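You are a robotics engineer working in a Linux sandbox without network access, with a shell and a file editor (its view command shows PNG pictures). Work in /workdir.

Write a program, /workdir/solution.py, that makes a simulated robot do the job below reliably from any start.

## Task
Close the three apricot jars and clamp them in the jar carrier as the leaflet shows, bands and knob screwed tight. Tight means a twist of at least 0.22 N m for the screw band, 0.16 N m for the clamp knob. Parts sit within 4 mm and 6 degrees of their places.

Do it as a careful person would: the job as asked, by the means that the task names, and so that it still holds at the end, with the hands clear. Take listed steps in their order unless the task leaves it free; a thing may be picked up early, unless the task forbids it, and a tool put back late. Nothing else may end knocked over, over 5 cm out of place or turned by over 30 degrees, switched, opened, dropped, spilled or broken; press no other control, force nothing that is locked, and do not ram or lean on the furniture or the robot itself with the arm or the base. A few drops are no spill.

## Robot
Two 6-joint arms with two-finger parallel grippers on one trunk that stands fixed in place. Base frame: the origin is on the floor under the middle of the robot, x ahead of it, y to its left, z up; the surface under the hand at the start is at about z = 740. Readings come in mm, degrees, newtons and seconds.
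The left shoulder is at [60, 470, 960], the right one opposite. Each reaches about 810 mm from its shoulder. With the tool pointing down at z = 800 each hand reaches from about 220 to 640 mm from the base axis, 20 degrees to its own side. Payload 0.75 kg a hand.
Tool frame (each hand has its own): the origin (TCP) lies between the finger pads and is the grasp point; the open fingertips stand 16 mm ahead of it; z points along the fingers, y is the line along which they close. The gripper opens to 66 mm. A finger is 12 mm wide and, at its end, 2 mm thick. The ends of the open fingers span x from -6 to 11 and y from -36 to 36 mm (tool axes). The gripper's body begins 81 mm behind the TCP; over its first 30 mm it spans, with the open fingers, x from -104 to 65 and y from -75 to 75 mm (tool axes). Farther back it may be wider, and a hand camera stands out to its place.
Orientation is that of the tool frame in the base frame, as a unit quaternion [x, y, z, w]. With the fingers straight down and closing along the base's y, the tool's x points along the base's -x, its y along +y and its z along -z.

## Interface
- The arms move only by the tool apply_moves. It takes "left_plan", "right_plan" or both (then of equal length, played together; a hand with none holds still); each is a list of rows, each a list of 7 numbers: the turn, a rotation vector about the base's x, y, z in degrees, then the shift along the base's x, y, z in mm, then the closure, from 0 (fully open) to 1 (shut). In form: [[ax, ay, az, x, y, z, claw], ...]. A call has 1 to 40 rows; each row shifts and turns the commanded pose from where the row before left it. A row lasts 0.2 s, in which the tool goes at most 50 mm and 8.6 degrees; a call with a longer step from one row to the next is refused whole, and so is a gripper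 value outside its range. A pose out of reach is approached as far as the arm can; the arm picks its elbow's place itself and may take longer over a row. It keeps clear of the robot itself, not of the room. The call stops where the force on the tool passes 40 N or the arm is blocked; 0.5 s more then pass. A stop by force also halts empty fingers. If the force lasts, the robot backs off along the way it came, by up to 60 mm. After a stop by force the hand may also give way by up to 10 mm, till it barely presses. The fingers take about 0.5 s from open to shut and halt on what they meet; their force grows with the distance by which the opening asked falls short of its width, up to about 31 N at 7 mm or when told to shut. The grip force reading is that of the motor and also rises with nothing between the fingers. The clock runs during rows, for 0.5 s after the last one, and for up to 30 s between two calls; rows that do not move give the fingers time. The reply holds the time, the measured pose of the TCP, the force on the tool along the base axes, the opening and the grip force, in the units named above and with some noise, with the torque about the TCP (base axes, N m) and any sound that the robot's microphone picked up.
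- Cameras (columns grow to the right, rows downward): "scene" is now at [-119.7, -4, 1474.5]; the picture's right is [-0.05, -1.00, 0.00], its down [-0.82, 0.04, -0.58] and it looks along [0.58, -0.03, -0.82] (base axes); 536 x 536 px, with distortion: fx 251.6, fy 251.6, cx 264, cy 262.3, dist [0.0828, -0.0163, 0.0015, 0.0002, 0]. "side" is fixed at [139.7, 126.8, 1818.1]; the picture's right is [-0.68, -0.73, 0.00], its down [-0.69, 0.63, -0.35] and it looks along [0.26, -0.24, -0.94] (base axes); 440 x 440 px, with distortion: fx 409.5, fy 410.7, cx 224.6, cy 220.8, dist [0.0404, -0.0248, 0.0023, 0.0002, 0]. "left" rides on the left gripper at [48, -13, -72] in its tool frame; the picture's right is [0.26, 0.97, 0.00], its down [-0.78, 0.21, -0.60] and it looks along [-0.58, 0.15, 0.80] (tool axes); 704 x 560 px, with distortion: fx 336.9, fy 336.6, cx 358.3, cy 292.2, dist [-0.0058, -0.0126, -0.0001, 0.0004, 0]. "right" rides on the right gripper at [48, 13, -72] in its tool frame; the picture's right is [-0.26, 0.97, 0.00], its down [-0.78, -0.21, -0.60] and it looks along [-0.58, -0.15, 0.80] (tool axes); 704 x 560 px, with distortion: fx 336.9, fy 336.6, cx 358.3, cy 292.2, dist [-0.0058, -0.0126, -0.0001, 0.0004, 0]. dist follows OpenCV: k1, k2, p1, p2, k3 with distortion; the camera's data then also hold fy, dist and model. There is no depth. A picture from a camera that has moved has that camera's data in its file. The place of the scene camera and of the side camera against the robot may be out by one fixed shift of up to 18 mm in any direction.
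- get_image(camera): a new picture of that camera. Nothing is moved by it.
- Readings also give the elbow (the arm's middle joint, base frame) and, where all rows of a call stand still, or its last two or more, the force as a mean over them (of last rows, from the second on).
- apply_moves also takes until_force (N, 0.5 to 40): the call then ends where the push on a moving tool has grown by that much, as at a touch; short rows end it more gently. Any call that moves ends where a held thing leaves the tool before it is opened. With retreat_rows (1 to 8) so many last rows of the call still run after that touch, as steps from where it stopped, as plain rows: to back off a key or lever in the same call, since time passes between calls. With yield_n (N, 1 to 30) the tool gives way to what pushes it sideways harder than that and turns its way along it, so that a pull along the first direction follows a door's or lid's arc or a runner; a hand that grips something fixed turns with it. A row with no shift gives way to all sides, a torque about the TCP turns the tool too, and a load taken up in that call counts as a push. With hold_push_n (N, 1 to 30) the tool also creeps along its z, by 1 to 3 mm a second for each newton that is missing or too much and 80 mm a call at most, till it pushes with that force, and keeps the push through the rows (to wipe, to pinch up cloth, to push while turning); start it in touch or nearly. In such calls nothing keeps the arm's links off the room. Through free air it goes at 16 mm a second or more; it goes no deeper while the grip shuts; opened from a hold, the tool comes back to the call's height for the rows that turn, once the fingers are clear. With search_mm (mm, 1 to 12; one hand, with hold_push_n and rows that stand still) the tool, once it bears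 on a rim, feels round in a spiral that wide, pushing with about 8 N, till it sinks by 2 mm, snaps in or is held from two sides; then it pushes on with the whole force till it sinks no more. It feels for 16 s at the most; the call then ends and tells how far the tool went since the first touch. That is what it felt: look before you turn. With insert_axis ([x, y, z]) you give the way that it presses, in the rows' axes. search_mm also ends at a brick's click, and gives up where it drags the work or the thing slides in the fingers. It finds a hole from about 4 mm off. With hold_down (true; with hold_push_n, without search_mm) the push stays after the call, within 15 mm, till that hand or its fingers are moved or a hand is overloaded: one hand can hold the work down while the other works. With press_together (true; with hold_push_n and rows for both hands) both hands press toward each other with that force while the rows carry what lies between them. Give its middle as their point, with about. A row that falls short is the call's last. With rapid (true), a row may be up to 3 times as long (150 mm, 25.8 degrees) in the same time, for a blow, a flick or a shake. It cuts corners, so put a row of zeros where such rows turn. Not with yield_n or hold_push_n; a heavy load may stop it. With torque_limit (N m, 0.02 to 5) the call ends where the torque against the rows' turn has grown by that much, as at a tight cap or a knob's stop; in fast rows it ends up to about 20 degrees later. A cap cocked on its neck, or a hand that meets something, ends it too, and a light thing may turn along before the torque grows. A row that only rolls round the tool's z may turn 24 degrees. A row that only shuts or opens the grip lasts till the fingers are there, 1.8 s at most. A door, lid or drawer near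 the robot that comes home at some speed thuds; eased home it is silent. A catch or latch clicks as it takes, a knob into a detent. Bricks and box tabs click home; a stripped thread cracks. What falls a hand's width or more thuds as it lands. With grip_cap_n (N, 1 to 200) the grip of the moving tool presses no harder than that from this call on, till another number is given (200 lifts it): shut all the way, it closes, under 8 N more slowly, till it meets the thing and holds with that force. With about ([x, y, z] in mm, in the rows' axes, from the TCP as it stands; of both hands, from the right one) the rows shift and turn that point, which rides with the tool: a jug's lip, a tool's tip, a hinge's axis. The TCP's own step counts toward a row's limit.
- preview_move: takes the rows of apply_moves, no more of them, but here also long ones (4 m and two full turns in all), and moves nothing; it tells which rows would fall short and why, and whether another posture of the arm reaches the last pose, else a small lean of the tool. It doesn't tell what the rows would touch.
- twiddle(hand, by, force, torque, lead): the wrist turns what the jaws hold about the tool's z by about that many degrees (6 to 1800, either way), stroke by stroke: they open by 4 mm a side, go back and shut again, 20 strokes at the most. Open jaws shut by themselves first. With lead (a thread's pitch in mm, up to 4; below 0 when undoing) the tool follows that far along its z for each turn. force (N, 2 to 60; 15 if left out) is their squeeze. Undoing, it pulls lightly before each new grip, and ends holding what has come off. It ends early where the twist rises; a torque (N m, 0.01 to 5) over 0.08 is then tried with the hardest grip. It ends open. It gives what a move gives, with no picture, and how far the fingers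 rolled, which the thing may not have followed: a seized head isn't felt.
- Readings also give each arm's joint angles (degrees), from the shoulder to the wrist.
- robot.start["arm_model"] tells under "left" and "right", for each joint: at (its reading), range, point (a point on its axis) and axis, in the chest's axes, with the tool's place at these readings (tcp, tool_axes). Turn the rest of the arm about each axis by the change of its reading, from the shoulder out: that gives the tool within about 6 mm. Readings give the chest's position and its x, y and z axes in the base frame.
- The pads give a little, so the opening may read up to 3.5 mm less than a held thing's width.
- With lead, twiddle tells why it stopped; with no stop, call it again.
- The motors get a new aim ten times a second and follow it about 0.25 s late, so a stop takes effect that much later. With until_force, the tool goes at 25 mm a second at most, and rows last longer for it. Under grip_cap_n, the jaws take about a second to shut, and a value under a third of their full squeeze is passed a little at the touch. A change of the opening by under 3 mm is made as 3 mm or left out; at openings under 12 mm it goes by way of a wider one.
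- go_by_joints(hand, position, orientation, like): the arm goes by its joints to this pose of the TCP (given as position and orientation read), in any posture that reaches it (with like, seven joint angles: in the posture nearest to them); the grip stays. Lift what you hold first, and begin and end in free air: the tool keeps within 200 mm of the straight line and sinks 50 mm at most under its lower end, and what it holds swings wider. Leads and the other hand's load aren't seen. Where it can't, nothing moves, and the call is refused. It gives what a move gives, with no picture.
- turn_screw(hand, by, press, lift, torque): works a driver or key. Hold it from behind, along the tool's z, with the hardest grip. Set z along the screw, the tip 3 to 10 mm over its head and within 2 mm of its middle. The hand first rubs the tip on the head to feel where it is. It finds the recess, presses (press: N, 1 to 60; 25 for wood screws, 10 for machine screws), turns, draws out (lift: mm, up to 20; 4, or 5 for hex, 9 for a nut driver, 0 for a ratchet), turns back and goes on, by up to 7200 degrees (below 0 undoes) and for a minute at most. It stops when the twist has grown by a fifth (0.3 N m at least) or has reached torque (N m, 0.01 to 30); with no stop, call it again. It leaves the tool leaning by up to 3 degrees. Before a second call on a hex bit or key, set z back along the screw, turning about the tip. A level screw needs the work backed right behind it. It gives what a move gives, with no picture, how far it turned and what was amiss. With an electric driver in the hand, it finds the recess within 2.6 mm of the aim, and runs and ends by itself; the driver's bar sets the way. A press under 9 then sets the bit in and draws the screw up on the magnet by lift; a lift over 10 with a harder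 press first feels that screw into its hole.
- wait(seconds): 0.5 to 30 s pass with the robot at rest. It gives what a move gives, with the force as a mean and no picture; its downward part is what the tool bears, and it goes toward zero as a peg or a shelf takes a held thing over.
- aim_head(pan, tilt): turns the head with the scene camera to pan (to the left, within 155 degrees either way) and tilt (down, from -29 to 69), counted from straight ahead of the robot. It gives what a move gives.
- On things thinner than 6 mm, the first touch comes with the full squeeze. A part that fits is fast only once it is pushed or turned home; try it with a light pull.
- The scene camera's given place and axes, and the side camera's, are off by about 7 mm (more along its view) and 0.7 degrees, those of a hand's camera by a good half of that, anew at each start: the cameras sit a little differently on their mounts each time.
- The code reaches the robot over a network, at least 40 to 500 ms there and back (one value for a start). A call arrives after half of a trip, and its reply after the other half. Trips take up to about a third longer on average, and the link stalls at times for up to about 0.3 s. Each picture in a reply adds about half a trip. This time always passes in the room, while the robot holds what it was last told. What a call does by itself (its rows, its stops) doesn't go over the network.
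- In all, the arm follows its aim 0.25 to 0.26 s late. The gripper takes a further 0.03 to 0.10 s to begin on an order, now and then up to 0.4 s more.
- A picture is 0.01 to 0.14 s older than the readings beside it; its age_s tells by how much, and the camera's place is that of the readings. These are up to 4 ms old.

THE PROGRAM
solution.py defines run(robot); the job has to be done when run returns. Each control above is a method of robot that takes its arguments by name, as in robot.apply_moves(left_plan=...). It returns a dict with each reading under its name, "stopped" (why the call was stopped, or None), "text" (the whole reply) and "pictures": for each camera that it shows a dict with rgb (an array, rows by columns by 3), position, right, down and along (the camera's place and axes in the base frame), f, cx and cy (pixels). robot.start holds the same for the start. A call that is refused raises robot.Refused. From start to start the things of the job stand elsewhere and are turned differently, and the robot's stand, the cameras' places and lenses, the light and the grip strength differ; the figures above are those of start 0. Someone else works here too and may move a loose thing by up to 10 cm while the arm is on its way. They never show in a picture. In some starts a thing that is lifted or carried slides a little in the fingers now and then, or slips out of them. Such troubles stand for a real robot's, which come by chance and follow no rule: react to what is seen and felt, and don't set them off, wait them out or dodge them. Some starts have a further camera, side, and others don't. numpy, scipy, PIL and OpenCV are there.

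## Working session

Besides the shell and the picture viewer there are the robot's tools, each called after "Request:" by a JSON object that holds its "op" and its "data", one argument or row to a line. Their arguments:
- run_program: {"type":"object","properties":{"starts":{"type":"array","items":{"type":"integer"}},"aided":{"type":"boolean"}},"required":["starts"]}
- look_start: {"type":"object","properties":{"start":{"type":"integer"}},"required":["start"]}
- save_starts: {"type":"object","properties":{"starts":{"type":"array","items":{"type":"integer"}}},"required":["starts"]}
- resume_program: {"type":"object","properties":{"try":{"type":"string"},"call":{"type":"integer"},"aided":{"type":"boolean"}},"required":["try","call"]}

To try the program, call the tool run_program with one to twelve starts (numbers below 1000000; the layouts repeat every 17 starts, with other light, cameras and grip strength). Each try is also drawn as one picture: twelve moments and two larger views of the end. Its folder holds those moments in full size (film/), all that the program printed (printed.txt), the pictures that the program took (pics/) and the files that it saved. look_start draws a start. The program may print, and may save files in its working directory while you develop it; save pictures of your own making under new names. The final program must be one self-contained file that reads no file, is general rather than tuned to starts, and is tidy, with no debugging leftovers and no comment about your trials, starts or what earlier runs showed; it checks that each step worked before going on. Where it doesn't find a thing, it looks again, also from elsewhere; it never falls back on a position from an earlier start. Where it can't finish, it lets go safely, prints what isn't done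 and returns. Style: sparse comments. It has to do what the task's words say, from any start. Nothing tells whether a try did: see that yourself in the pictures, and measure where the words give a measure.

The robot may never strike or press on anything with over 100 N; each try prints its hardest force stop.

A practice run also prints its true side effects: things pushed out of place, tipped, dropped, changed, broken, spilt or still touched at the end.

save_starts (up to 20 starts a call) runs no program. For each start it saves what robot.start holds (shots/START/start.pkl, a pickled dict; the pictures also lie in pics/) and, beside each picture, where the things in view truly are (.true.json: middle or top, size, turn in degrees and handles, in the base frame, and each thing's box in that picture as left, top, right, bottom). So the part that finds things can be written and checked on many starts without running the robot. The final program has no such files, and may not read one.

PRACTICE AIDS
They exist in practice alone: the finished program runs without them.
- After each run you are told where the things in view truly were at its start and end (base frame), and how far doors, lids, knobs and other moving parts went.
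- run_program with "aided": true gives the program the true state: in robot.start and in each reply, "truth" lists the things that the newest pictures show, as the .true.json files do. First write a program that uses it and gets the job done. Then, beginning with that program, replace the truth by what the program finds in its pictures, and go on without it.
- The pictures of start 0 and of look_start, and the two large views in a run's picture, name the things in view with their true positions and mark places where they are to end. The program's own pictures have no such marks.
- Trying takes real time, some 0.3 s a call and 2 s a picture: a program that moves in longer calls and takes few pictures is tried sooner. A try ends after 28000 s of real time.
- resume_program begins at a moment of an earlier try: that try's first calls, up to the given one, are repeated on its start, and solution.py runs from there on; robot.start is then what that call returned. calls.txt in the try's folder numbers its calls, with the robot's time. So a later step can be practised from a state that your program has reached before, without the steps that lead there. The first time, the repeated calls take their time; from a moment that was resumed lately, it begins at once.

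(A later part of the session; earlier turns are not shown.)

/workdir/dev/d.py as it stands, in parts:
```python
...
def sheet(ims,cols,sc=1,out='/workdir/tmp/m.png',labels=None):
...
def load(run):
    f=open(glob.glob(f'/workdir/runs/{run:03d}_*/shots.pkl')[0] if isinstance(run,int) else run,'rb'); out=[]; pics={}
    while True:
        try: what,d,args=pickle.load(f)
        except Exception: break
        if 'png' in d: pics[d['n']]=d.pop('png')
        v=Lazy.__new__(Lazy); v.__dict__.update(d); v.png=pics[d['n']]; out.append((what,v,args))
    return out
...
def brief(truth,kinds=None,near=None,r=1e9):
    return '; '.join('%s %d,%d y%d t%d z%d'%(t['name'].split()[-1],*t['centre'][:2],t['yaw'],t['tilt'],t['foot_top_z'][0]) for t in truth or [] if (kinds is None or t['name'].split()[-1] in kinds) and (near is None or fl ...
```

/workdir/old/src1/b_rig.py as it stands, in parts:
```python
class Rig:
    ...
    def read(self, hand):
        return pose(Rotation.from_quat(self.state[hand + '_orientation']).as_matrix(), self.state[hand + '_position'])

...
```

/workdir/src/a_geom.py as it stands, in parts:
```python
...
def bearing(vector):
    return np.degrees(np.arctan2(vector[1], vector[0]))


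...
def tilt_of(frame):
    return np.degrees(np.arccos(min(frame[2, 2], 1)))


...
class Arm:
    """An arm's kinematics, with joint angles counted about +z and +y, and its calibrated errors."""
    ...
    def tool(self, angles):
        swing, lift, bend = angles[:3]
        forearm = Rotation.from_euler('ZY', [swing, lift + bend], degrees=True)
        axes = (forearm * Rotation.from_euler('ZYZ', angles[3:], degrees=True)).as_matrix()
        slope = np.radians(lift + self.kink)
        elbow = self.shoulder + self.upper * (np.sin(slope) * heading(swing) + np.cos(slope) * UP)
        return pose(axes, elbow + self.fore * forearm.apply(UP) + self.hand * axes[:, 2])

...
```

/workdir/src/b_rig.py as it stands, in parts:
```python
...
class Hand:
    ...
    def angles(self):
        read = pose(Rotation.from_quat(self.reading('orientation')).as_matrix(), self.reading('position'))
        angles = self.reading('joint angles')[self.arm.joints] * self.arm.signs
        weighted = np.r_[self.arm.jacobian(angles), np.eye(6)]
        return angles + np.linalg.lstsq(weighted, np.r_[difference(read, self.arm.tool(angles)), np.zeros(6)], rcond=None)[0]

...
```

Request:
{"op": "run_program", "data": {
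  "starts": [0,3,4,5,7,8,9,10,12,13,14,16],
  "aided": true
}}

```text
start 0: the program ran to its end; ended at 2324 s after 1146 calls; force stops 0; side effects: none; picture: runs/041_start0/film.png
truly, at the start (base frame, mm): jar carrier middle [488.0, -92.0, 806.0], turned -84.0 degrees; apricot jar middle [564.0, -260.0, 785.0], turned -97.0 degrees; sealing lid middle [640.0, -57.0, 746.0], turned -25.0 degrees; apricot jar middle [448.0, 80.0, 785.0], turned -76.0 degrees; sealing lid middle [265.0, -424.0, 746.0], turned -162.0 degrees; apricot jar middle [380.0, 371.0, 785.0], turned 120.0 degrees; sealing lid middle [738.0, -309.0, 746.0], turned 24.0 degrees; clamp star middle [528.0, 243.0, 748.0], turned 94.0 degrees; screw band middle [475.0, -589.0, 750.0], turned -55.0 degrees; screw band middle [331.0, -330.0, 750.0], turned 1.0 degrees; screw band middle [543.0, -344.0, 750.0], turned -71.0 degrees; clamp knob middle [454.0, -346.0, 754.0], turned -42.0 degrees
truly, at the end (base frame, mm): jar carrier middle [310.0, 2.0, 806.0], turned -89.0 degrees; apricot jar middle [283.0, 46.0, 793.0], turned 1.0 degrees; sealing lid middle [285.0, -43.0, 838.0], turned -4.0 degrees; apricot jar middle [284.0, -43.0, 793.0], turned -151.0 degrees; sealing lid middle [361.0, 3.0, 838.0], turned -174.0 degrees; apricot jar middle [361.0, 3.0, 793.0], turned 138.0 degrees; sealing lid middle [283.0, 46.0, 838.0], turned 132.0 degrees; clamp star middle [301.0, 16.0, 856.0], turned 30.0 degrees; screw band middle [283.0, 46.0, 838.0], turned -98.0 degrees; screw band middle [361.0, 3.0, 838.0], turned 148.0 degrees; screw band middle [284.0, -43.0, 838.0], turned 136.0 degrees; clamp knob middle [310.0, 2.0, 879.0], turned 15.0 degrees
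setting up the carrier: the carrier is not where it was
setting on lid 2: the right hand does not get to its place
tightening band 2: go_by_joints was refused: it found no way there; nothing moved
The jars are closed and clamped.

start 3: the program ran to its end; ended at 1945 s after 992 calls; force stops 0; side effects: none; picture: runs/041_start3/film.png
truly, at the start (base frame, mm): jar carrier middle [569.0, -83.0, 806.0], turned -79.0 degrees; apricot jar middle [475.0, 392.0, 785.0], turned -178.0 degrees; sealing lid middle [412.0, -369.0, 746.0], turned -148.0 degrees; apricot jar middle [459.0, 229.0, 785.0], turned -84.0 degrees; sealing lid middle [311.0, -141.0, 746.0], turned 60.0 degrees; apricot jar middle [295.0, -38.0, 785.0], turned -41.0 degrees; sealing lid middle [569.0, -285.0, 746.0], turned 6.0 degrees; clamp star middle [610.0, 176.0, 748.0], turned -86.0 degrees; screw band middle [683.0, -356.0, 750.0], turned 54.0 degrees; screw band middle [398.0, -5.0, 750.0], turned 162.0 degrees; screw band middle [595.0, -430.0, 750.0], turned -95.0 degrees; clamp knob middle [561.0, -224.0, 754.0], turned 177.0 degrees
truly, at the end (base frame, mm): jar carrier middle [304.0, -1.0, 806.0], turned -91.0 degrees; apricot jar middle [356.0, -2.0, 793.0], turned -170.0 degrees; sealing lid middle [357.0, -1.0, 838.0], turned -166.0 degrees; apricot jar middle [278.0, -45.0, 793.0], turned -173.0 degrees; sealing lid middle [279.0, 44.0, 838.0], turned 84.0 degrees; apricot jar middle [278.0, 43.0, 793.0], turned 17.0 degrees; sealing lid middle [278.0, -45.0, 838.0], turned 45.0 degrees; clamp star middle [321.0, -1.0, 856.0], turned -91.0 degrees; screw band middle [278.0, -45.0, 838.0], turned -85.0 degrees; screw band middle [356.0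, -2.0, 838.0], turned -76.0 degrees; screw band middle [278.0, 43.0, 838.0], turned -178.0 degrees; clamp knob middle [304.0, -1.0, 879.0], turned 174.0 degrees
The jars are closed and clamped.

start 4: the program ran to its end; ended at 271 s after 175 calls; force stops 0; side effects: jc base is still touched; picture: runs/041_start4/film.png
truly, at the start (base frame, mm): jar carrier middle [517.0, -49.0, 806.0], turned -90.0 degrees; apricot jar middle [354.0, 79.0, 785.0], turned 174.0 degrees; sealing lid middle [539.0, -216.0, 746.0], turned -152.0 degrees; apricot jar middle [397.0, 437.0, 785.0], turned -177.0 degrees; sealing lid middle [266.0, -298.0, 746.0], turned -37.0 degrees; apricot jar middle [389.0, 290.0, 785.0], turned 22.0 degrees; sealing lid middle [628.0, -343.0, 746.0], turned 10.0 degrees; clamp star middle [602.0, 182.0, 748.0], turned -118.0 degrees; screw band middle [363.0, -265.0, 750.0], turned 88.0 degrees; screw band middle [334.0, -4.0, 750.0], turned -178.0 degrees; screw band middle [443.0, -279.0, 750.0], turned -67.0 degrees; clamp knob middle [552.0, -417.0, 754.0], turned -14.0 degrees
truly, at the end (base frame, mm): jar carrier middle [305.0, 1.0, 806.0], turned -72.0 degrees; apricot jar middle [507.0, 346.0, 785.0], turned -150.0 degrees; sealing lid middle [539.0, -216.0, 746.0], turned -152.0 degrees; apricot jar middle [397.0, 437.0, 785.0], turned -177.0 degrees; sealing lid middle [266.0, -298.0, 746.0], turned -37.0 degrees; apricot jar middle [389.0, 290.0, 785.0], turned 22.0 degrees; sealing lid middle [628.0, -343.0, 746.0], turned 10.0 degrees; clamp star middle [602.0, 182.0, 748.0], turned -118.0 degrees; screw band middle [363.0, -265.0, 750.0], turned 88.0 degrees; screw band middle [369.0, -395.0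, 750.0], turned 137.0 degrees; clamp knob middle [552.0, -417.0, 754.0], turned -14.0 degrees
setting up the carrier: something is under the carrier
setting up the carrier: something is under the carrier
setting up the carrier: something is under the carrier
setting up the carrier: something is under the carrier
letting go: something is under the carrier
letting go: something is under the carrier
letting go: something is under the carrier
Not done: setting up the carrier, setting on jar 1, setting on jar 2, setting on jar 3, setting on lid 1, setting on lid 2, setting on lid 3, setting on band 1, setting on band 2, setting on band 3, tightening band 1, tightening band 2, tightening band 3, setting on the star, setting on the knob, tightening the knob

start 5: the program ran to its end; ended at 1777 s after 977 calls; force stops 0; side effects: none; picture: runs/041_start5/film.png
truly, at the start (base frame, mm): jar carrier middle [577.0, 112.0, 806.0], turned 66.0 degrees; apricot jar middle [337.0, 467.0, 785.0], turned -132.0 degrees; sealing lid middle [450.0, -72.0, 746.0], turned -22.0 degrees; apricot jar middle [367.0, 336.0, 785.0], turned 13.0 degrees; sealing lid middle [393.0, 185.0, 746.0], turned 74.0 degrees; apricot jar middle [283.0, 122.0, 785.0], turned 30.0 degrees; sealing lid middle [515.0, -342.0, 746.0], turned -110.0 degrees; clamp star middle [607.0, 500.0, 748.0], turned -122.0 degrees; screw band middle [608.0, -271.0, 750.0], turned 3.0 degrees; screw band middle [437.0, -222.0, 750.0], turned 125.0 degrees; screw band middle [287.0, -252.0, 750.0], turned -164.0 degrees; clamp knob middle [608.0, -58.0, 754.0], turned -127.0 degrees
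truly, at the end (base frame, mm): jar carrier middle [307.0, -3.0, 806.0], turned 29.0 degrees; apricot jar middle [358.0, -5.0, 793.0], turned -133.0 degrees; sealing lid middle [280.0, -46.0, 838.0], turned 20.0 degrees; apricot jar middle [281.0, 44.0, 793.0], turned -23.0 degrees; sealing lid middle [359.0, -5.0, 838.0], turned 113.0 degrees; apricot jar middle [280.0, -47.0, 793.0], turned -35.0 degrees; sealing lid middle [282.0, 43.0, 838.0], turned -3.0 degrees; clamp star middle [298.0, -16.0, 856.0], turned 148.0 degrees; screw band middle [280.0, -47.0, 838.0], turned -141.0 degrees; screw band middle [281.0, 44.0, 838.0], turned 18.0 degrees; screw band middle [358.0, -5.0, 838.0], turned -50.0 degrees; clamp knob middle [307.0, -3.0, 879.0], turned -97.0 degrees
setting on jar 2: the jar is not where it was
tightening the knob: go_by_joints was refused: it found no way there; nothing moved
The jars are closed and clamped.

start 7: the program ran to its end; ended at 684 s after 476 calls; force stops 0; side effects: none; picture: runs/041_start7/film.png
truly, at the start (base frame, mm): jar carrier middle [373.0, 74.0, 806.0], turned -170.0 degrees; apricot jar middle [584.0, -99.0, 785.0], turned 145.0 degrees; sealing lid middle [364.0, -316.0, 746.0], turned -46.0 degrees; apricot jar middle [520.0, 427.0, 785.0], turned -141.0 degrees; sealing lid middle [505.0, -258.0, 746.0], turned 54.0 degrees; apricot jar middle [401.0, 225.0, 785.0], turned 77.0 degrees; sealing lid middle [523.0, -476.0, 746.0], turned -85.0 degrees; clamp star middle [650.0, 139.0, 748.0], turned -177.0 degrees; screw band middle [389.0, -95.0, 750.0], turned 171.0 degrees; screw band middle [636.0, -243.0, 750.0], turned 153.0 degrees; screw band middle [529.0, -386.0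, 750.0], turned 160.0 degrees; clamp knob middle [315.0, -166.0, 754.0], turned 117.0 degrees
truly, at the end (base frame, mm): jar carrier middle [303.0, -4.0, 806.0], turned 148.0 degrees; apricot jar middle [340.0, -445.0, 768.0], turned 96.0 degrees; sealing lid middle [364.0, -316.0, 746.0], turned -46.0 degrees; apricot jar middle [265.0, 36.0, 790.0], turned -166.0 degrees; sealing lid middle [505.0, -258.0, 746.0], turned 54.0 degrees; apricot jar middle [356.0, -5.0, 793.0], turned 112.0 degrees; sealing lid middle [523.0, -476.0, 746.0], turned -85.0 degrees; clamp star middle [650.0, 139.0, 748.0], turned -177.0 degrees; screw band middle [438.0, -120.0, 750.0], turned 165.0 degrees; screw band middle [636.0, -243.0, 750.0], turned 153.0 degrees; screw band middle [529.0, -386.0, 750.0], turned 160.0 degrees; clamp knob middle [315.0, -166.0, 754.0], turned 117.0 degrees
setting on jar 2: the left arm was stopped in row 7 (left hand): the held thing left the tool
setting on jar 2: the left arm was stopped in row 7 (left hand): the held thing left the tool
setting on jar 2: the jar is not held as it should be
setting on jar 2: the right hand does not get to its place
Not done: setting on jar 2, setting on jar 3, setting on lid 1, setting on lid 2, setting on lid 3, setting on band 1, setting on band 2, setting on band 3, tightening band 1, tightening band 2, tightening band 3, setting on the star, setting on the knob, tightening the knob

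start 8: the program ran to its end; ended at 1605 s after 935 calls; force stops 0; side effects: none; picture: runs/041_start8/film.png
truly, at the start (base frame, mm): jar carrier middle [593.0, 33.0, 806.0], turned -142.0 degrees; apricot jar middle [314.0, 398.0, 785.0], turned -154.0 degrees; sealing lid middle [428.0, -4.0, 746.0], turned 1.0 degrees; apricot jar middle [489.0, 201.0, 785.0], turned -90.0 degrees; sealing lid middle [414.0, 86.0, 746.0], turned 103.0 degrees; apricot jar middle [422.0, 407.0, 785.0], turned 135.0 degrees; sealing lid middle [400.0, -127.0, 746.0], turned 38.0 degrees; clamp star middle [641.0, 268.0, 748.0], turned -180.0 degrees; screw band middle [611.0, -371.0, 750.0], turned 139.0 degrees; screw band middle [503.0, -281.0, 750.0], turned 162.0 degrees; screw band middle [587.0, -274.0, 750.0], turned -175.0 degrees; clamp knob middle [415.0, -269.0, 754.0], turned -139.0 degrees
truly, at the end (base frame, mm): jar carrier middle [304.0, 1.0, 806.0], turned 150.0 degrees; apricot jar middle [355.0, 2.0, 793.0], turned -140.0 degrees; sealing lid middle [354.0, 3.0, 838.0], turned -49.0 degrees; apricot jar middle [277.0, -43.0, 793.0], turned -179.0 degrees; sealing lid middle [276.0, 45.0, 838.0], turned 91.0 degrees; apricot jar middle [277.0, 45.0, 793.0], turned 86.0 degrees; sealing lid middle [277.0, -43.0, 838.0], turned 53.0 degrees; clamp star middle [295.0, -12.0, 856.0], turned 150.0 degrees; screw band middle [277.0, 45.0, 838.0], turned 64.0 degrees; screw band middle [355.0, 2.0, 838.0], turned -58.0 degrees; screw band middle [277.0, -43.0, 838.0], turned 29.0 degrees; clamp knob middle [304.0, 1.0, 879.0], turned -90.0 degrees
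The jars are closed and clamped.

start 9: the program ran to its end; ended at 1983 s after 1056 calls; force stops 0; side effects: none; picture: runs/041_start9/film.png
truly, at the start (base frame, mm): jar carrier middle [411.0, -68.0, 806.0], turned -27.0 degrees; apricot jar middle [353.0, 124.0, 785.0], turned -165.0 degrees; sealing lid middle [350.0, -298.0, 746.0], turned 171.0 degrees; apricot jar middle [479.0, 254.0, 785.0], turned -126.0 degrees; sealing lid middle [607.0, -121.0, 746.0], turned -73.0 degrees; apricot jar middle [636.0, 367.0, 785.0], turned -74.0 degrees; sealing lid middle [693.0, -230.0, 746.0], turned -155.0 degrees; clamp star middle [662.0, 127.0, 748.0], turned 89.0 degrees; screw band middle [623.0, -334.0, 750.0], turned -109.0 degrees; screw band middle [515.0, -360.0, 750.0], turned -29.0 degrees; screw band middle [626.0, -455.0, 750.0], turned 89.0 degrees; clamp knob middle [506.0, -228.0, 754.0], turned -112.0 degrees
truly, at the end (base frame, mm): jar carrier middle [301.0, 2.0, 806.0], turned 31.0 degrees; apricot jar middle [352.0, 4.0, 793.0], turned -115.0 degrees; sealing lid middle [351.0, 4.0, 838.0], turned 140.0 degrees; apricot jar middle [273.0, 47.0, 793.0], turned -158.0 degrees; sealing lid middle [273.0, 48.0, 838.0], turned 20.0 degrees; apricot jar middle [275.0, -43.0, 793.0], turned 174.0 degrees; sealing lid middle [276.0, -42.0, 838.0], turned -115.0 degrees; clamp star middle [292.0, 16.0, 856.0], turned 31.0 degrees; screw band middle [275.0, -43.0, 838.0], turned 101.0 degrees; screw band middle [352.0, 4.0, 838.0], turned 121.0 degrees; screw band middle [273.0, 47.0, 838.0], turned 11.0 degrees; clamp knob middle [301.0, 2.0, 879.0], turned -69.0 degrees
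The jars are closed and clamped.

start 10: the program ran to its end; ended at 1783 s after 1058 calls; force stops 0; side effects: none; picture: runs/041_start10/film.png
truly, at the start (base frame, mm): jar carrier middle [477.0, -185.0, 806.0], turned 27.0 degrees; apricot jar middle [433.0, 23.0, 785.0], turned 83.0 degrees; sealing lid middle [284.0, -346.0, 746.0], turned -36.0 degrees; apricot jar middle [493.0, 243.0, 785.0], turned 31.0 degrees; sealing lid middle [605.0, -565.0, 746.0], turned -82.0 degrees; apricot jar middle [398.0, 130.0, 785.0], turned 137.0 degrees; sealing lid middle [701.0, -182.0, 746.0], turned 22.0 degrees; clamp star middle [569.0, 77.0, 748.0], turned -89.0 degrees; screw band middle [559.0, -421.0, 750.0], turned -8.0 degrees; screw band middle [296.0, -480.0, 750.0], turned -124.0 degrees; screw band middle [679.0, -380.0, 750.0], turned 179.0 degrees; clamp knob middle [726.0, -285.0, 754.0], turned 99.0 degrees
truly, at the end (base frame, mm): jar carrier middle [305.0, -1.0, 806.0], turned 30.0 degrees; apricot jar middle [279.0, -46.0, 793.0], turned 52.0 degrees; sealing lid middle [357.0, -2.0, 838.0], turned -66.0 degrees; apricot jar middle [278.0, 44.0, 793.0], turned -4.0 degrees; sealing lid middle [278.0, 43.0, 838.0], turned 40.0 degrees; apricot jar middle [357.0, -2.0, 793.0], turned -175.0 degrees; sealing lid middle [278.0, -46.0, 838.0], turned 54.0 degrees; clamp star middle [321.0, -2.0, 856.0], turned -92.0 degrees; screw band middle [278.0, 44.0, 838.0], turned -90.0 degrees; screw band middle [357.0, -2.0, 838.0], turned 52.0 degrees; screw band middle [279.0, -46.0, 838.0], turned 29.0 degrees; clamp knob middle [305.0, -1.0, 879.0], turned 150.0 degrees
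setting on lid 2: the lid is not where it was
The jars are closed and clamped.

start 12: the program ran to its end; ended at 2161 s after 1041 calls; force stops 0; side effects: none; picture: runs/041_start12/film.png
truly, at the start (base frame, mm): jar carrier middle [454.0, -11.0, 806.0], turned -87.0 degrees; apricot jar middle [409.0, 164.0, 785.0], turned 122.0 degrees; sealing lid middle [425.0, -349.0, 746.0], turned 48.0 degrees; apricot jar middle [399.0, 316.0, 785.0], turned -79.0 degrees; sealing lid middle [512.0, -163.0, 746.0], turned 47.0 degrees; apricot jar middle [469.0, 400.0, 785.0], turned 171.0 degrees; sealing lid middle [364.0, -169.0, 746.0], turned -64.0 degrees; clamp star middle [581.0, 237.0, 748.0], turned 103.0 degrees; screw band middle [671.0, -348.0, 750.0], turned -25.0 degrees; screw band middle [469.0, -248.0, 750.0], turned -111.0 degrees; screw band middle [582.0, -321.0, 750.0], turned 153.0 degrees; clamp knob middle [587.0, -238.0, 754.0], turned -166.0 degrees
truly, at the end (base frame, mm): jar carrier middle [310.0, -6.0, 806.0], turned -95.0 degrees; apricot jar middle [280.0, -48.0, 793.0], turned 37.0 degrees; sealing lid middle [360.0, -9.0, 838.0], turned 26.0 degrees; apricot jar middle [288.0, 40.0, 793.0], turned -121.0 degrees; sealing lid middle [281.0, -48.0, 838.0], turned 66.0 degrees; apricot jar middle [361.0, -10.0, 793.0], turned -138.0 degrees; sealing lid middle [289.0, 40.0, 838.0], turned 7.0 degrees; clamp star middle [303.0, 8.0, 856.0], turned 26.0 degrees; screw band middle [280.0, -48.0, 838.0], turned -164.0 degrees; screw band middle [361.0, -10.0, 838.0], turned 16.0 degrees; screw band middle [288.0, 40.0, 838.0], turned 53.0 degrees; clamp knob middle [310.0, -6.0, 879.0], turned -168.0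 degrees
setting up the carrier: the right arm was stopped in row 10 (right hand): the held thing left the tool
setting on jar 1: the jar is not where it was
setting on the star: the left arm was stopped in row 7 (left hand): the held thing left the tool
The jars are closed and clamped.

start 13: the program ran to its end; ended at 291 s after 195 calls; force stops 0; side effects: none; picture: runs/041_start13/film.png
truly, at the start (base frame, mm): jar carrier middle [574.0, 80.0, 806.0], turned -78.0 degrees; apricot jar middle [375.0, 134.0, 785.0], turned 30.0 degrees; sealing lid middle [426.0, 236.0, 746.0], turned -154.0 degrees; apricot jar middle [260.0, 304.0, 785.0], turned -6.0 degrees; sealing lid middle [652.0, -87.0, 746.0], turned -68.0 degrees; apricot jar middle [535.0, 578.0, 785.0], turned -50.0 degrees; sealing lid middle [690.0, -174.0, 746.0], turned 169.0 degrees; clamp star middle [647.0, 342.0, 748.0], turned -5.0 degrees; screw band middle [314.0, -294.0, 750.0], turned 20.0 degrees; screw band middle [546.0, -218.0, 750.0], turned -178.0 degrees; screw band middle [407.0, -92.0, 750.0], turned 99.0 degrees; clamp knob middle [536.0, -354.0, 754.0], turned -89.0 degrees
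truly, at the end (base frame, mm): jar carrier middle [576.0, 77.0, 806.0], turned -78.0 degrees; apricot jar middle [375.0, 134.0, 785.0], turned 30.0 degrees; sealing lid middle [426.0, 236.0, 746.0], turned -154.0 degrees; apricot jar middle [260.0, 304.0, 785.0], turned -6.0 degrees; sealing lid middle [652.0, -87.0, 746.0], turned -68.0 degrees; apricot jar middle [535.0, 578.0, 785.0], turned -50.0 degrees; sealing lid middle [690.0, -174.0, 746.0], turned 169.0 degrees; clamp star middle [647.0, 342.0, 748.0], turned -5.0 degrees; screw band middle [314.0, -294.0, 750.0], turned 20.0 degrees; screw band middle [546.0, -218.0, 750.0], turned -178.0 degrees; screw band middle [407.0, -92.0, 750.0], turned 99.0 degrees; clamp knob middle [536.0, -354.0, 754.0], turned -89.0 degrees
setting up the carrier: the fingers missed the carrier
setting up the carrier: the fingers missed the carrier
setting up the carrier: the fingers missed the carrier
setting up the carrier: the fingers missed the carrier
Not done: setting up the carrier, setting on jar 1, setting on jar 2, setting on jar 3, setting on lid 1, setting on lid 2, setting on lid 3, setting on band 1, setting on band 2, setting on band 3, tightening band 1, tightening band 2, tightening band 3, setting on the star, setting on the knob, tightening the knob

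start 14: the program ran to its end; ended at 1682 s after 1003 calls; force stops 0; side effects: none; picture: runs/041_start14/film.png
truly, at the start (base frame, mm): jar carrier middle [559.0, -11.0, 806.0], turned -103.0 degrees; apricot jar middle [391.0, -85.0, 785.0], turned -47.0 degrees; sealing lid middle [499.0, -173.0, 746.0], turned 112.0 degrees; apricot jar middle [589.0, 389.0, 785.0], turned -162.0 degrees; sealing lid middle [544.0, -261.0, 746.0], turned -89.0 degrees; apricot jar middle [320.0, 151.0, 785.0], turned 135.0 degrees; sealing lid middle [544.0, -496.0, 746.0], turned 141.0 degrees; clamp star middle [529.0, 229.0, 748.0], turned -107.0 degrees; screw band middle [692.0, -323.0, 750.0], turned -67.0 degrees; screw band middle [394.0, -326.0, 750.0], turned -10.0 degrees; screw band middle [673.0, -201.0, 750.0], turned 99.0 degrees; clamp knob middle [575.0, -200.0, 754.0], turned 83.0 degrees
truly, at the end (base frame, mm): jar carrier middle [305.0, 0.0, 806.0], turned -91.0 degrees; apricot jar middle [280.0, 44.0, 793.0], turned 23.0 degrees; sealing lid middle [357.0, 0.0, 838.0], turned 77.0 degrees; apricot jar middle [279.0, -44.0, 793.0], turned 86.0 degrees; sealing lid middle [280.0, -43.0, 838.0], turned -54.0 degrees; apricot jar middle [357.0, -1.0, 793.0], turned -174.0 degrees; sealing lid middle [280.0, 45.0, 838.0], turned -95.0 degrees; clamp star middle [322.0, -1.0, 856.0], turned -90.0 degrees; screw band middle [280.0, 44.0, 838.0], turned -143.0 degrees; screw band middle [357.0, -1.0, 838.0], turned 142.0 degrees; screw band middle [279.0, -44.0, 838.0], turned -47.0 degrees; clamp knob middle [305.0, 0.0, 879.0], turned 125.0 degrees
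The jars are closed and clamped.

start 16: the program ran to its end; ended at 491 s after 341 calls; force stops 0; side effects: none; picture: runs/041_start16/film.png
truly, at the start (base frame, mm): jar carrier middle [392.0, 41.0, 806.0], turned 31.0 degrees; apricot jar middle [648.0, 174.0, 785.0], turned 48.0 degrees; sealing lid middle [647.0, -217.0, 746.0], turned 65.0 degrees; apricot jar middle [470.0, 274.0, 785.0], turned 1.0 degrees; sealing lid middle [647.0, -336.0, 746.0], turned -169.0 degrees; apricot jar middle [265.0, 211.0, 785.0], turned 169.0 degrees; sealing lid middle [346.0, -147.0, 746.0], turned 161.0 degrees; clamp star middle [563.0, 442.0, 748.0], turned 31.0 degrees; screw band middle [324.0, -276.0, 750.0], turned -166.0 degrees; screw band middle [414.0, -274.0, 750.0], turned -62.0 degrees; screw band middle [602.0, -103.0, 750.0], turned 162.0 degrees; clamp knob middle [550.0, 21.0, 754.0], turned -1.0 degrees
truly, at the end (base frame, mm): jar carrier middle [299.0, 3.0, 806.0], turned 30.0 degrees; apricot jar middle [648.0, 174.0, 785.0], turned 48.0 degrees; sealing lid middle [647.0, -217.0, 746.0], turned 65.0 degrees; apricot jar middle [470.0, 274.0, 785.0], turned 1.0 degrees; sealing lid middle [647.0, -336.0, 746.0], turned -169.0 degrees; apricot jar middle [265.0, 211.0, 785.0], turned 169.0 degrees; sealing lid middle [346.0, -147.0, 746.0], turned 161.0 degrees; clamp star middle [563.0, 442.0, 748.0], turned 31.0 degrees; screw band middle [324.0, -276.0, 750.0], turned -166.0 degrees; screw band middle [414.0, -274.0, 750.0], turned -62.0 degrees; screw band middle [602.0, -103.0, 750.0], turned 162.0 degrees; clamp knob middle [550.0, 21.0, 754.0], turned -1.0 degrees
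setting up the carrier: the carrier is not where it was
setting up the carrier: the carrier could not be brought within reach of both hands
setting up the carrier: the fingers missed the carrier
setting up the carrier: the fingers missed the carrier
Not done: setting up the carrier, setting on jar 1, setting on jar 2, setting on jar 3, setting on lid 1, setting on lid 2, setting on lid 3, setting on band 1, setting on band 2, setting on band 3, tightening band 1, tightening band 2, tightening band 3, setting on the star, setting on the knob, tightening the knob
```

```bash
cd /workdir; for d in runs/041_*; do echo "== $d $(tail -1 $d/out.txt)"; grep -E 'TROUBLE|force|unsettled|CAP|short|Error' $d/out.txt | cut -c1-150 | head -8; done
```

```text
== runs/041_start0 2323 #209 end cpu 21
144 #30 TROUBLE setting up the carrier: the carrier is not where it was
533 #87 unsettled l set_on [ 0.2  0.6  0.3 -0.5 -0.4 -0.1] sag [ 0.  -0.4 -0.2  0.1 -0.1  0. ]
684 #100 short , approached as far as the arm can: row 6 (row 6: the arm can't take that pose from this posture; short by 4.0 mm and 0.0 degrees)
780 #108 TROUBLE setting on lid 2: the right hand does not get to its place
1587 #172 TROUBLE tightening band 2: go_by_joints was refused: it found no way there; nothing moved
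== runs/041_start10 1783 #188 end cpu 20
410 #79 unsettled r set_on [-1.  -1.2 -1.6  0.2 -0.1 -0.1] sag [-0.   0.1 -0.4 -0.  -0.  -0. ]
440 #83 TROUBLE setting on lid 2: the lid is not where it was
504 #97 unsettled r seize [-0.7  0.7 -1.9 -0.1 -0.5  0. ] sag [ 0.2  0.5  0.1  0.  -0.5 -0.7]
609 #110 unsettled r seize [-0.9  0.1 -2.   0.   0.2 -0.2] sag [ 0.1  0.3  0.3 -1.  -0.3  1.2]
619 #112 short , approached as far as the arm can: row 6 (row 6: the arm can't take that pose from this posture; short by 9.0 mm and 0.0 degrees)
620 #113 short , approached as far as the arm can: row 1 (row 1: the arm can't take that pose from this posture; short by 7.0 mm and 0.0 degrees)
622 #113 short , approached as far as the arm can: row 1 (row 1: the arm can't take that pose from this posture; short by 12.0 mm and 0.0 degrees)
729 #128 unsettled r set_on [ 0.4  1.3  3.8 -0.4  0.3  0.2] sag [ 0.2  0.5 -0.8 -0.7  0.5 -0.4]
== runs/041_start12 2161 #207 end cpu 20
125 #28 force 4 set_down/travel/rise/move stopped in row 10 (right hand): the held thing left the tool; the commanded pose is now th
125 #28 TROUBLE setting up the carrier: the right arm was stopped in row 10 (right hand): the held thing left the tool
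334 #65 TROUBLE setting on jar 1: the jar is not where it was
577 #100 unsettled l set_on [-0.3  0.8  1.6 -0.1 -0.1 -0. ] sag [-0.  -0.4  0.1  0.  -0.3 -0. ]
725 #116 unsettled r set_on [ 0.  -0.3 -1.1 -0.7  0.2  0.1] sag [ 0.1 -0.1  0.5  0.1 -0.2  0.1]
1646 #171 force 11 fit/pick/rise/move stopped in row 7 (left hand): the held thing left the tool; the commanded pose is now the 
1646 #171 TROUBLE setting on the star: the left arm was stopped in row 7 (left hand): the held thing left the tool
== runs/041_start13 291 #69 end cpu 6
102 #27 TROUBLE setting up the carrier: the fingers missed the carrier
160 #41 TROUBLE setting up the carrier: the fingers missed the carrier
223 #55 TROUBLE setting up the carrier: the fingers missed the carrier
284 #69 TROUBLE setting up the carrier: the fingers missed the carrier
== runs/041_start14 1682 #173 end cpu 20
478 #89 unsettled r set_on [ 0.1  0.9 -0.7 -0.   0.2 -0.1] sag [-0.1 -0.1  0.3  0.   0.  -0. ]
761 #132 short , approached as far as the arm can: row 1 (row 1: the arm can't take that pose from this posture; short by 7.0 mm and 2.0 degrees)
766 #132 force 30 set_down/stand/lower/nudge 
== runs/041_start16 491 #94 end cpu 8
157 #34 TROUBLE setting up the carrier: the carrier is not where it was
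380 #66 TROUBLE setting up the carrier: the carrier could not be brought within reach of both hands
432 #80 TROUBLE setting up the carrier: the fingers missed the carrier
485 #94 TROUBLE setting up the carrier: the fingers missed the carrier
== runs/041_start3 1945 #173 end cpu 20
419 #70 unsettled l set_on [-0.3  0.8 -2.7  0.2  0.1  0. ] sag [-0.  -0.4 -0.3  0.1 -0.2 -0.1]
== runs/041_start4 271 #45 end cpu 6
187 #39 TROUBLE setting up the carrier: something is under the carrier
200 #40 TROUBLE setting up the carrier: something is under the carrier
212 #41 TROUBLE setting up the carrier: something is under the carrier
226 #42 TROUBLE setting up the carrier: something is under the carrier
== runs/041_start5 1777 #188 end cpu 19
314 #61 TROUBLE setting on jar 2: the jar is not where it was
1446 #171 unsettled r set_on [ 0.4  0.2  1.3 -0.1  0.  -0.1] sag [ 0.   0.2 -0.1  0.   0.4  0.1]
1486 #173 TROUBLE tightening the knob: go_by_joints was refused: it found no way there; nothing moved
1659 #187 unsettled r tighten [ 0.9 -0.4 -0.8  0.4 -0.2 -0. ] sag [-0.  -0.  -0.1  0.1 -0.  -0.4]
== runs/041_start7 684 #134 end cpu 13
307 #64 force 2 fit/pick/rise/move stopped in row 7 (left hand): the held thing left the tool; the commanded pose is now the 
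307 #64 TROUBLE setting on jar 2: the left arm was stopped in row 7 (left hand): the held thing left the tool
417 #84 force 3 fit/take_off/rise/move stopped in row 7 (left hand): the held thing left the tool; the commanded pose is now the 
417 #84 TROUBLE setting on jar 2: the left arm was stopped in row 7 (left hand): the held thing left the tool
526 #107 TROUBLE setting on jar 2: the jar is not held as it should be
652 #132 force 33 set_on/_logged/settle/move 
654 #132 force 30 set_on/_logged/settle/move 
654 #132 TROUBLE setting on jar 2: the right hand does not get to its place
== runs/041_start8 1605 #168 end cpu 18
154 #36 force 32 set_down/stand/lower/nudge 
524 #94 unsettled r set_on [ 0.7  0.7  0.1  0.2 -0.3 -0. ] sag [-0.  -0.2  0.2 -0.1 -0.2 -0.1]
677 #118 unsettled r set_on [-1.1 -0.9 -0.8  0.1 -0.   0.3] sag [ 0.1 -0.1  0.3 -0.1 -0.3  0.1]
== runs/041_start9 1983 #178 end cpu 20
522 #84 unsettled r set_on [ 1.  -0.4  0.2 -0.1 -0.3  0.1] sag [-0.1  0.1 -0.2 -0.1  0.3  0.1]
570 #87 unsettled r seize [-1.2 -1.2 -1.9 -0.2  0.2 -0.1] sag [-0.1 -0.  -0.4  0.1 -0.1 -0.1]
1303 #150 unsettled r tighten [-1.3 -0.4 -0.9  0.2 -0.2  0.1] sag [ 0.2  0.2 -0.2  0.   0.  -0.1]
```

```bash
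cd /workdir; cat > dev/tr.py <<'E'
exec(open('/workdir/dev/d.py').read())
def trace(run,s,a,b,kinds=None,spots=False):
    R=load(f'/workdir/runs/{run:03d}_start{s}/shots.pkl'); seen=set(); out=[]
    for what,v,args in R:
        if a<=v.n<=b and v.n not in seen and (spots or 'survey' not in v.tag):
            seen.add(v.n); out.append(v)
            print(v.n,what,v.tag,v.side[0],v.tool[:3,3].round(),'y%d l%d w%.1f'%(bearing(-v.tool[:3,0]),180-tilt_of(v.tool),v.width),'|',brief(v.truth,kinds))
    return out
E
cat > dev/t10.py <<'E'
exec(open('/workdir/dev/tr.py').read())
print(4);a=trace(41,4,33,42,('carrier',))
print(13);b=trace(41,13,26,28,('carrier',))
print(16);c=trace(41,16,26,81,('carrier',))
print(7);d=trace(41,7,60,134,('jar',))
sheet([v.rgb for v in (a[-4],a[-1],b[0],b[1],c[-2],c[-1])],3,.55,labels=[v.n for v in (a[-4],a[-1],b[0],b[1],c[-2],c[-1])])
E
python dev/t10.py | cut -c1-170
```

```text
4
33 measure shift/pick/grab r [335.  -2. 807.] y59 l0 w66.0 | carrier 517,-49 y-90 t0 z740
34 measure clear/shift/pick r [334.  -4. 933.] y59 l0 w52.0 | carrier 517,-49 y-90 t0 z740
35 spot clear/shift/put_aside r [ 387. -391.  932.] y13 l0 w52.0 | carrier 517,-49 y-90 t0 z740
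36 measure put_aside/set_down/stand r [ 363. -394.  783.] y13 l0 w52.0 | carrier 517,-49 y-90 t0 z740
37 spot station_carrier/carry_carrier/grab r [477. -82. 932.] y43 l41 w28.0 | carrier 517,-49 y-90 t0 z740
38 carrier station_carrier/carry_carrier/grab r [482. -85. 912.] y42 l42 w28.0 | carrier 517,-49 y-90 t0 z740
13
26 spot station_carrier/carry_carrier/grab l [528. 107. 927.] y-37 l47 w28.1 | carrier 574,80 y-78 t0 z740
27 carrier station_carrier/carry_carrier/grab l [532. 109. 912.] y-36 l48 w28.1 | carrier 574,80 y-78 t0 z740
16
27 spot station_carrier/carry_carrier/grab l [382.  59. 930.] y-52 l24 w28.1 | carrier 392,41 y31 t0 z740
28 carrier station_carrier/carry_carrier/grab l [381.  61. 911.] y-52 l25 w28.1 | carrier 392,41 y31 t0 z740
30 carrier prepare/station_carrier/inspect l [307.  -5. 934.] y-62 l0 w65.5 | carrier 304,-6 y20 t0 z740
31 spot station_carrier/turn_carrier/grab r [302.  -5. 928.] y62 l0 w28.1 | carrier 304,-6 y20 t0 z740
32 carrier station_carrier/turn_carrier/grab r [305.  -6. 911.] y62 l0 w28.1 | carrier 304,-6 y20 t0 z740
34 carrier prepare/station_carrier/inspect r [305.   0. 931.] y62 l0 w65.5 | carrier 353,-10 y29 t0 z740
47 spot station_carrier/carry_carrier/grab r [338. -31. 928.] y57 l24 w27.6 | carrier 353,-10 y29 t0 z740
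48 carrier station_carrier/carry_carrier/grab r [337. -33. 911.] y57 l25 w27.6 | carrier 353,-10 y29 t0 z740
50 carrier prepare/station_carrier/inspect r [307.   2. 933.] y62 l0 w65.5 | carrier 299,6 y35 t0 z740
51 spot station_carrier/turn_carrier/grab l [296.   6. 929.] y-62 l0 w27.6 | carrier 299,6 y35 t0 z740
52 carrier station_carrier/turn_carrier/grab l [299.   6. 909.] y-62 l0 w27.6 | carrier 299,6 y35 t0 z740
54 carrier prepare/station_carrier/inspect l [304.  -2. 931.] y-63 l0 w65.8 | carrier 299,-6 y30 t0 z740
55 spot station_carrier/turn_carrier/grab r [298.  -6. 929.] y62 l0 w27.6 | carrier 299,-6 y30 t0 z740
56 carrier station_carrier/turn_carrier/grab r [300.  -7. 909.] y62 l0 w27.6 | carrier 299,-6 y30 t0 z740
58 carrier prepare/station_carrier/inspect r [303.   2. 931.] y62 l0 w65.8 | carrier 299,8 y29 t0 z740
59 spot station_carrier/turn_carrier/grab l [298.   7. 932.] y-62 l0 w27.6 | carrier 299,8 y29 t0 z740
60 carrier station_carrier/turn_carrier/grab l [299.   9. 910.] y-62 l0 w27.6 | carrier 299,8 y29 t0 z740
62 carrier prepare/station_carrier/inspect l [303.  -3. 932.] y-62 l0 w66.0 | carrier 300,-5 y30 t0 z740
63 spot station_carrier/turn_carrier/grab r [299.  -5. 928.] y62 l0 w27.6 | carrier 300,-5 y30 t0 z740
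64 carrier station_carrier/turn_carrier/grab r [301.  -5. 908.] y62 l0 w27.6 | carrier 300,-5 y30 t0 z740
66 carrier prepare/station_carrier/inspect r [304.  -0. 932.] y62 l0 w66.0 | carrier 300,6 y29 t0 z740
79 spot station_carrier/turn_carrier/grab l [300.   6. 930.] y-62 l0 w28.1 | carrier 300,6 y29 t0 z740
80 carrier station_carrier/turn_carrier/grab l [300.   6. 910.] y-62 l0 w28.1 | carrier 300,6 y29 t0 z740
7
60 measure fit/put_on/offer l [355.   1. 837.] y1 l0 w54.5 | jar 584,-99 y145 t0 z740; jar 520,427 y-141 t0 z740; jar 358,4 y115 t1 z771
61 carrier fit/inspect l [357.   1. 931.] y0 l0 w65.3 | jar 584,-99 y145 t0 z740; jar 520,427 y-141 t0 z740; jar 358,3 y115 t0 z748
62 carrier fit/inspect l [280.  50. 931.] y-58 l0 w65.3 | jar 584,-99 y145 t0 z740; jar 520,427 y-141 t0 z740; jar 358,3 y115 t0 z748
63 spot fit/pick/grab l [520. 425. 930.] y-5 l0 w65.3 | jar 584,-99 y145 t0 z740; jar 520,427 y-141 t0 z740; jar 358,3 y115 t0 z748
64 measure fit/pick/grab l [520. 429. 867.] y-5 l0 w65.3 | jar 584,-99 y145 t0 z740; jar 520,427 y-141 t0 z740; jar 358,3 y115 t0 z748
77 carrier fit/inspect l [278.  47. 930.] y-59 l0 w65.7 | jar 584,-99 y145 t0 z740; jar 457,417 y-81 t91 z731; jar 358,3 y115 t0 z748
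78 spot fit/pick/grab l [456. 415. 930.] y-7 l0 w65.7 | jar 584,-99 y145 t0 z740; jar 457,417 y-81 t91 z731; jar 358,3 y115 t0 z748
79 measure fit/pick/grab l [458. 418. 849.] y-7 l0 w65.7 | jar 584,-99 y145 t0 z740; jar 457,417 y-81 t91 z731; jar 358,3 y115 t0 z748
80 measure fit/pick l [456. 416. 954.] y-7 l0 w55.1 | jar 584,-99 y145 t0 z740; jar 457,420 y-143 t73 z884; jar 358,3 y115 t0 z748
81 carrier fit/put_on/offer l [275.  46. 955.] y-59 l0 w55.1 | jar 584,-99 y145 t0 z740; jar 280,49 y167 t73 z888; jar 358,3 y115 t0 z748
82 measure fit/put_on/offer l [276.  46. 879.] y-58 l0 w54.8 | jar 584,-99 y145 t0 z740; jar 280,47 y-172 t81 z816; jar 358,3 y115 t0 z748
83 measure fit/put_on/offer l [277.  46. 838.] y-58 l0 w54.5 | jar 584,-99 y145 t0 z740; jar 281,46 y-161 t85 z778; jar 358,3 y115 t0 z748
84 carrier fit/inspect l [278.  47. 930.] y-58 l0 w66.0 | jar 584,-99 y145 t0 z740; jar 278,48 y-133 t94 z751; jar 358,3 y115 t0 z748
97 spot shift/pick/grab r [ 545. -128.  927.] y35 l34 w66.0 | jar 584,-99 y145 t0 z740; jar 277,47 y-125 t94 z754; jar 358,3 y115 t0 z748
98 measure shift/pick/grab r [ 544. -126.  868.] y35 l35 w66.0 | jar 584,-99 y145 t0 z740; jar 277,47 y-125 t94 z754; jar 358,3 y115 t0 z748
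99 measure fetch/shift/pick r [ 579. -102.  952.] y35 l34 w54.5 | jar 581,-98 y145 t0 z886; jar 277,47 y-125 t94 z754; jar 358,3 y115 t0 z748
100 spot fetch/shift/put_aside r [ 411. -446.  960.] y3 l35 w54.5 | jar 415,-442 y114 t0 z894; jar 277,47 y-125 t94 z754; jar 358,3 y115 t0 z748
101 measure put_aside/set_down/stand r [ 388. -446.  829.] y3 l35 w54.5 | jar 392,-443 y114 t0 z763; jar 277,47 y-125 t94 z754; jar 358,3 y115 t0 z748
102 carrier fit/inspect r [282.  47. 930.] y120 l0 w66.0 | jar 393,-450 y114 t0 z740; jar 277,47 y-125 t94 z754; jar 358,3 y115 t0 z748
103 spot fit/pick/grab r [ 395. -450.  931.] y3 l0 w66.0 | jar 393,-450 y114 t0 z740; jar 277,47 y-125 t94 z754; jar 358,3 y115 t0 z748
104 measure fit/pick/grab r [ 394. -447.  868.] y3 l0 w66.0 | jar 393,-450 y114 t0 z740; jar 277,47 y-125 t94 z754; jar 358,3 y115 t0 z748
105 measure fit/pick r [ 392. -452.  954.] y4 l0 w54.5 | jar 391,-449 y114 t0 z888; jar 277,47 y-125 t94 z754; jar 358,3 y115 t0 z748
106 carrier fit/put_on/offer r [308.  38. 949.] y119 l1 w54.1 | jar 316,28 y-133 t22 z864; jar 271,52 y-92 t102 z750; jar 353,10 y115 t7 z755
107 measure fit/put_on/offer r [281.  52. 874.] y121 l0 w54.5 | jar 292,39 y-131 t43 z791; jar 260,31 y-163 t95 z752; jar 348,-14 y111 t0 z748
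108 spot let_go/put_aside r [ 389. -446.  959.] y4 l0 w54.5 | jar 377,-445 y111 t41 z875; jar 262,31 y-167 t94 z751; jar 348,-14 y111 t0 z748
109 measure put_aside/set_down/stand r [ 366. -449.  829.] y4 l0 w54.5 | jar 353,-449 y111 t41 z746; jar 262,31 y-167 t94 z751; jar 348,-14 y111 t0 z748
122 spot station_carrier/turn_carrier/grab r [298. -11. 930.] y62 l0 w28.1 | jar 398,-446 y96 t90 z730; jar 262,31 y-167 t94 z751; jar 348,-14 y111 t0 z748
123 carrier station_carrier/turn_carrier/grab r [297. -11. 910.] y62 l0 w28.1 | jar 398,-446 y96 t90 z730; jar 262,31 y-167 t94 z751; jar 348,-14 y111 t0 z748
125 carrier fit/station_carrier/inspect r [302.   0. 932.] y62 l0 w65.7 | jar 398,-446 y96 t90 z730; jar 269,39 y-165 t94 z751; jar 356,-5 y112 t0 z748
126 carrier fit/inspect r [280.  42. 930.] y118 l0 w65.7 | jar 398,-446 y96 t90 z730; jar 269,39 y-165 t94 z751; jar 356,-5 y112 t0 z748
127 spot fit/pick/grab r [ 400. -447.  930.] y4 l0 w65.7 | jar 398,-446 y96 t90 z730; jar 269,39 y-165 t94 z751; jar 356,-5 y112 t0 z748
128 measure fit/pick/grab r [ 399. -447.  853.] y3 l0 w65.7 | jar 398,-446 y96 t90 z730; jar 269,39 y-165 t94 z751; jar 356,-5 y112 t0 z748
129 measure fit/pick r [ 395. -447.  955.] y4 l0 w52.1 | jar 394,-445 y97 t90 z896; jar 269,39 y-165 t94 z751; jar 356,-5 y112 t0 z748
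130 carrier fit/put_on/offer r [276.  46. 953.] y118 l0 w51.5 | jar 280,41 y-151 t90 z893; jar 269,39 y-165 t94 z751; jar 356,-5 y112 t0 z748
131 measure fit/put_on/offer r [278.  46. 876.] y118 l0 w51.5 | jar 283,41 y-150 t90 z816; jar 269,39 y-165 t94 z751; jar 356,-5 y112 t0 z748
132 measure fit/put_on/offer r [283.  54. 863.] y117 l2 w51.5 | jar 287,51 y-151 t89 z803; jar 269,43 y-161 t97 z746; jar 354,-3 y112 t3 z750
133 spot let_go/put_aside r [ 386. -433.  949.] y5 l2 w52.1 | jar 385,-432 y97 t90 z888; jar 265,36 y-166 t95 z751; jar 356,-5 y112 t0 z748
134 measure put_aside/set_down/stand r [ 363. -439.  826.] y5 l2 w52.1 | jar 362,-439 y97 t89 z766; jar 265,36 y-166 t95 z751; jar 356,-5 y112 t0 z748
```

```bash
cd /workdir; cat > dev/t10.py <<'E'
exec(open('/workdir/dev/d.py').read())
def tr(s,a,b):
    R=load(f'/workdir/runs/041_start{s}/shots.pkl'); seen=set()
    for what,v,args in R:
        if a<=v.n<=b and v.n not in seen:
            seen.add(v.n); print(s,v.n,v.tag,v.side[0],v.tool[:3,3].round(),'y%d l%d'%(bearing(-v.tool[:3,0]),180-tilt_of(v.tool)),v.angles.round())
tr(0,98,109);tr(10,110,115);tr(14,130,133)
st=pickle.load(open(f'/workdir/runs/041_start0/state_0.pkl','rb'))['start']; a=Arm(st,'right'); print(a.low,a.high)
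E
python dev/t10.py | cut -c1-150; grep -h " cal " runs/041_start{13,16,4}/out.txt; grep -B2 -A1 refused runs/041_start{0,5}/out.txt | cut -c1-140;  grep -E " 15(7[5-9]|8[0-9])\.[0-9] s" runs/041_start0/calls.txt | tr '\n' ';'; grep -E " 14(7[5-9]|8[0-9])\.[0-9] s" runs/041_start5/calls.txt | tr '\n' ';'
```

```text
0 98 shift/pick/grab r [ 689. -318.  808.] y13 l41 [13. 48. 74.  4. 16. -1.]
0 99 fetch/shift/pick r [ 734. -311.  929.] y13 l40 [12. 48. 48.  2. 42.  0.]
0 100 fetch/shift/put_aside r [ 598. -471.  932.] y0 l41 [ -1.  17. 102.   2.  19.   0.]
0 101 put_aside/set_down/stand r [ 571. -467.  832.] y0 l40 [ -1.  25. 113.  10.   1.  -8.]
0 102 fit/inspect r [269.  47. 929.] y121 l0 [ 67.  46.  43.   2.  91. -54.]
0 103 fit/pick/grab r [ 575. -472.  930.] y0 l0 [-2. 35. 63.  4. 82. -2.]
0 104 fit/pick/grab r [ 581. -468.  805.] y0 l0 [-1. 44. 71.  3. 65. -1.]
0 105 fit/pick r [ 578. -467.  930.] y0 l0 [-1. 35. 63.  3. 82. -0.]
0 106 fit/put_on/offer r [275.  47. 928.] y120 l0 [ 67.  47.  41.   2.  92. -53.]
0 107 fit/put_on/offer r [279.  46. 900.] y119 l0 [ 66.  48.  45.   2.  88. -53.]
0 108 fit/put_on/offer r [274.  46. 867.] y119 l1 [ 67.  49.  50.   1.  82. -52.]
0 109 let_go/put_aside r [ 381. -154.  922.] y43 l3 [43. 24. 83.  3. 76. -0.]
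10 110 shift/pick/grab r [ 656. -201.  810.] y24 l41 [26. 49. 72. -4. 17.  5.]
10 111 fetch/shift/pick r [ 700. -193.  924.] y23 l41 [25. 50. 47. -4. 41.  4.]
10 112 fetch/shift/put_aside r [ 547. -238.  927.] y25 l41 [ 27.  18. 102.  -7.  19.   7.]
10 113 put_aside/set_down/stand r [ 524. -246.  836.] y25 l41 [ 27.  26. 112.   9.   1.  -9.]
10 114 fit/inspect r [277. -44. 927.] y58 l0 [64. 27. 77. -4. 75.  9.]
10 115 fit/pick/grab r [ 529. -247.  929.] y24 l0 [27. 36. 61. -4. 83.  5.]
14 130 fetch/shift/pick r [ 670. -202.  929.] y24 l35 [23. 45. 53.  1. 47. -2.]
14 131 fetch/shift/put_aside r [ 574. -315.  930.] y16 l34 [16. 18. 98.  1. 28. -2.]
14 132 put_aside/set_down/stand r [ 553. -324.  787.] y17 l35 [ 16.  32. 110.  -4.   3.   3.]
14 133 fit/inspect r [277. -49. 921.] y59 l0 [62. 26. 80.  2. 74.  1.]
[-168. -103.    7. -168. -102. -168.] [168.  69. 173. 168. 123. 168.]
78 #25 cal [12] [579.4  71.2] 130.9
76 #26 cal [13] [399.   39.3] -119.4
74 #26 cal [14] [515.1 -49.8] -119.8
runs/041_start0/out.txt-1534 #172 stroke 111 0.02
runs/041_start0/out.txt-1571 #172 stroke 104 -0.13 -0.02 -0.01 0.04 0.01 0.07 0.15 0.22 0.25 0.35 0.36
runs/041_start0/out.txt:1587 #172 TROUBLE tightening band 2: go_by_joints was refused: it found no way there; nothing moved
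runs/041_start0/out.txt-1632 #184 tightening band 2 call 860
--
runs/041_start5/out.txt-1474 #172 sits knob [0.  0.  5.5 0.  0.  0. ]
runs/041_start5/out.txt-1474 #172 tightening the knob call 849
runs/041_start5/out.txt:1486 #173 TROUBLE tightening the knob: go_by_joints was refused: it found no way there; nothing moved
runs/041_start5/out.txt-1518 #185 tightening the knob call 881
827 1576.8 s apply_moves;828 1579.5 s go_by_joints;829 1580.8 s apply_moves;830 1582.5 s apply_moves;831 1586.6 s apply_moves;832 1588.4 s apply_moves;850 1476.4 s go_by_joints;851 1477.9 s apply_moves;852 1481.6 s apply_moves;853 1481.8 s get_image;854 1483.4 s apply_moves;855 1485.6 s go_by_joints;856 1487.9 s apply_moves;857 1488.0 s get_image;
```

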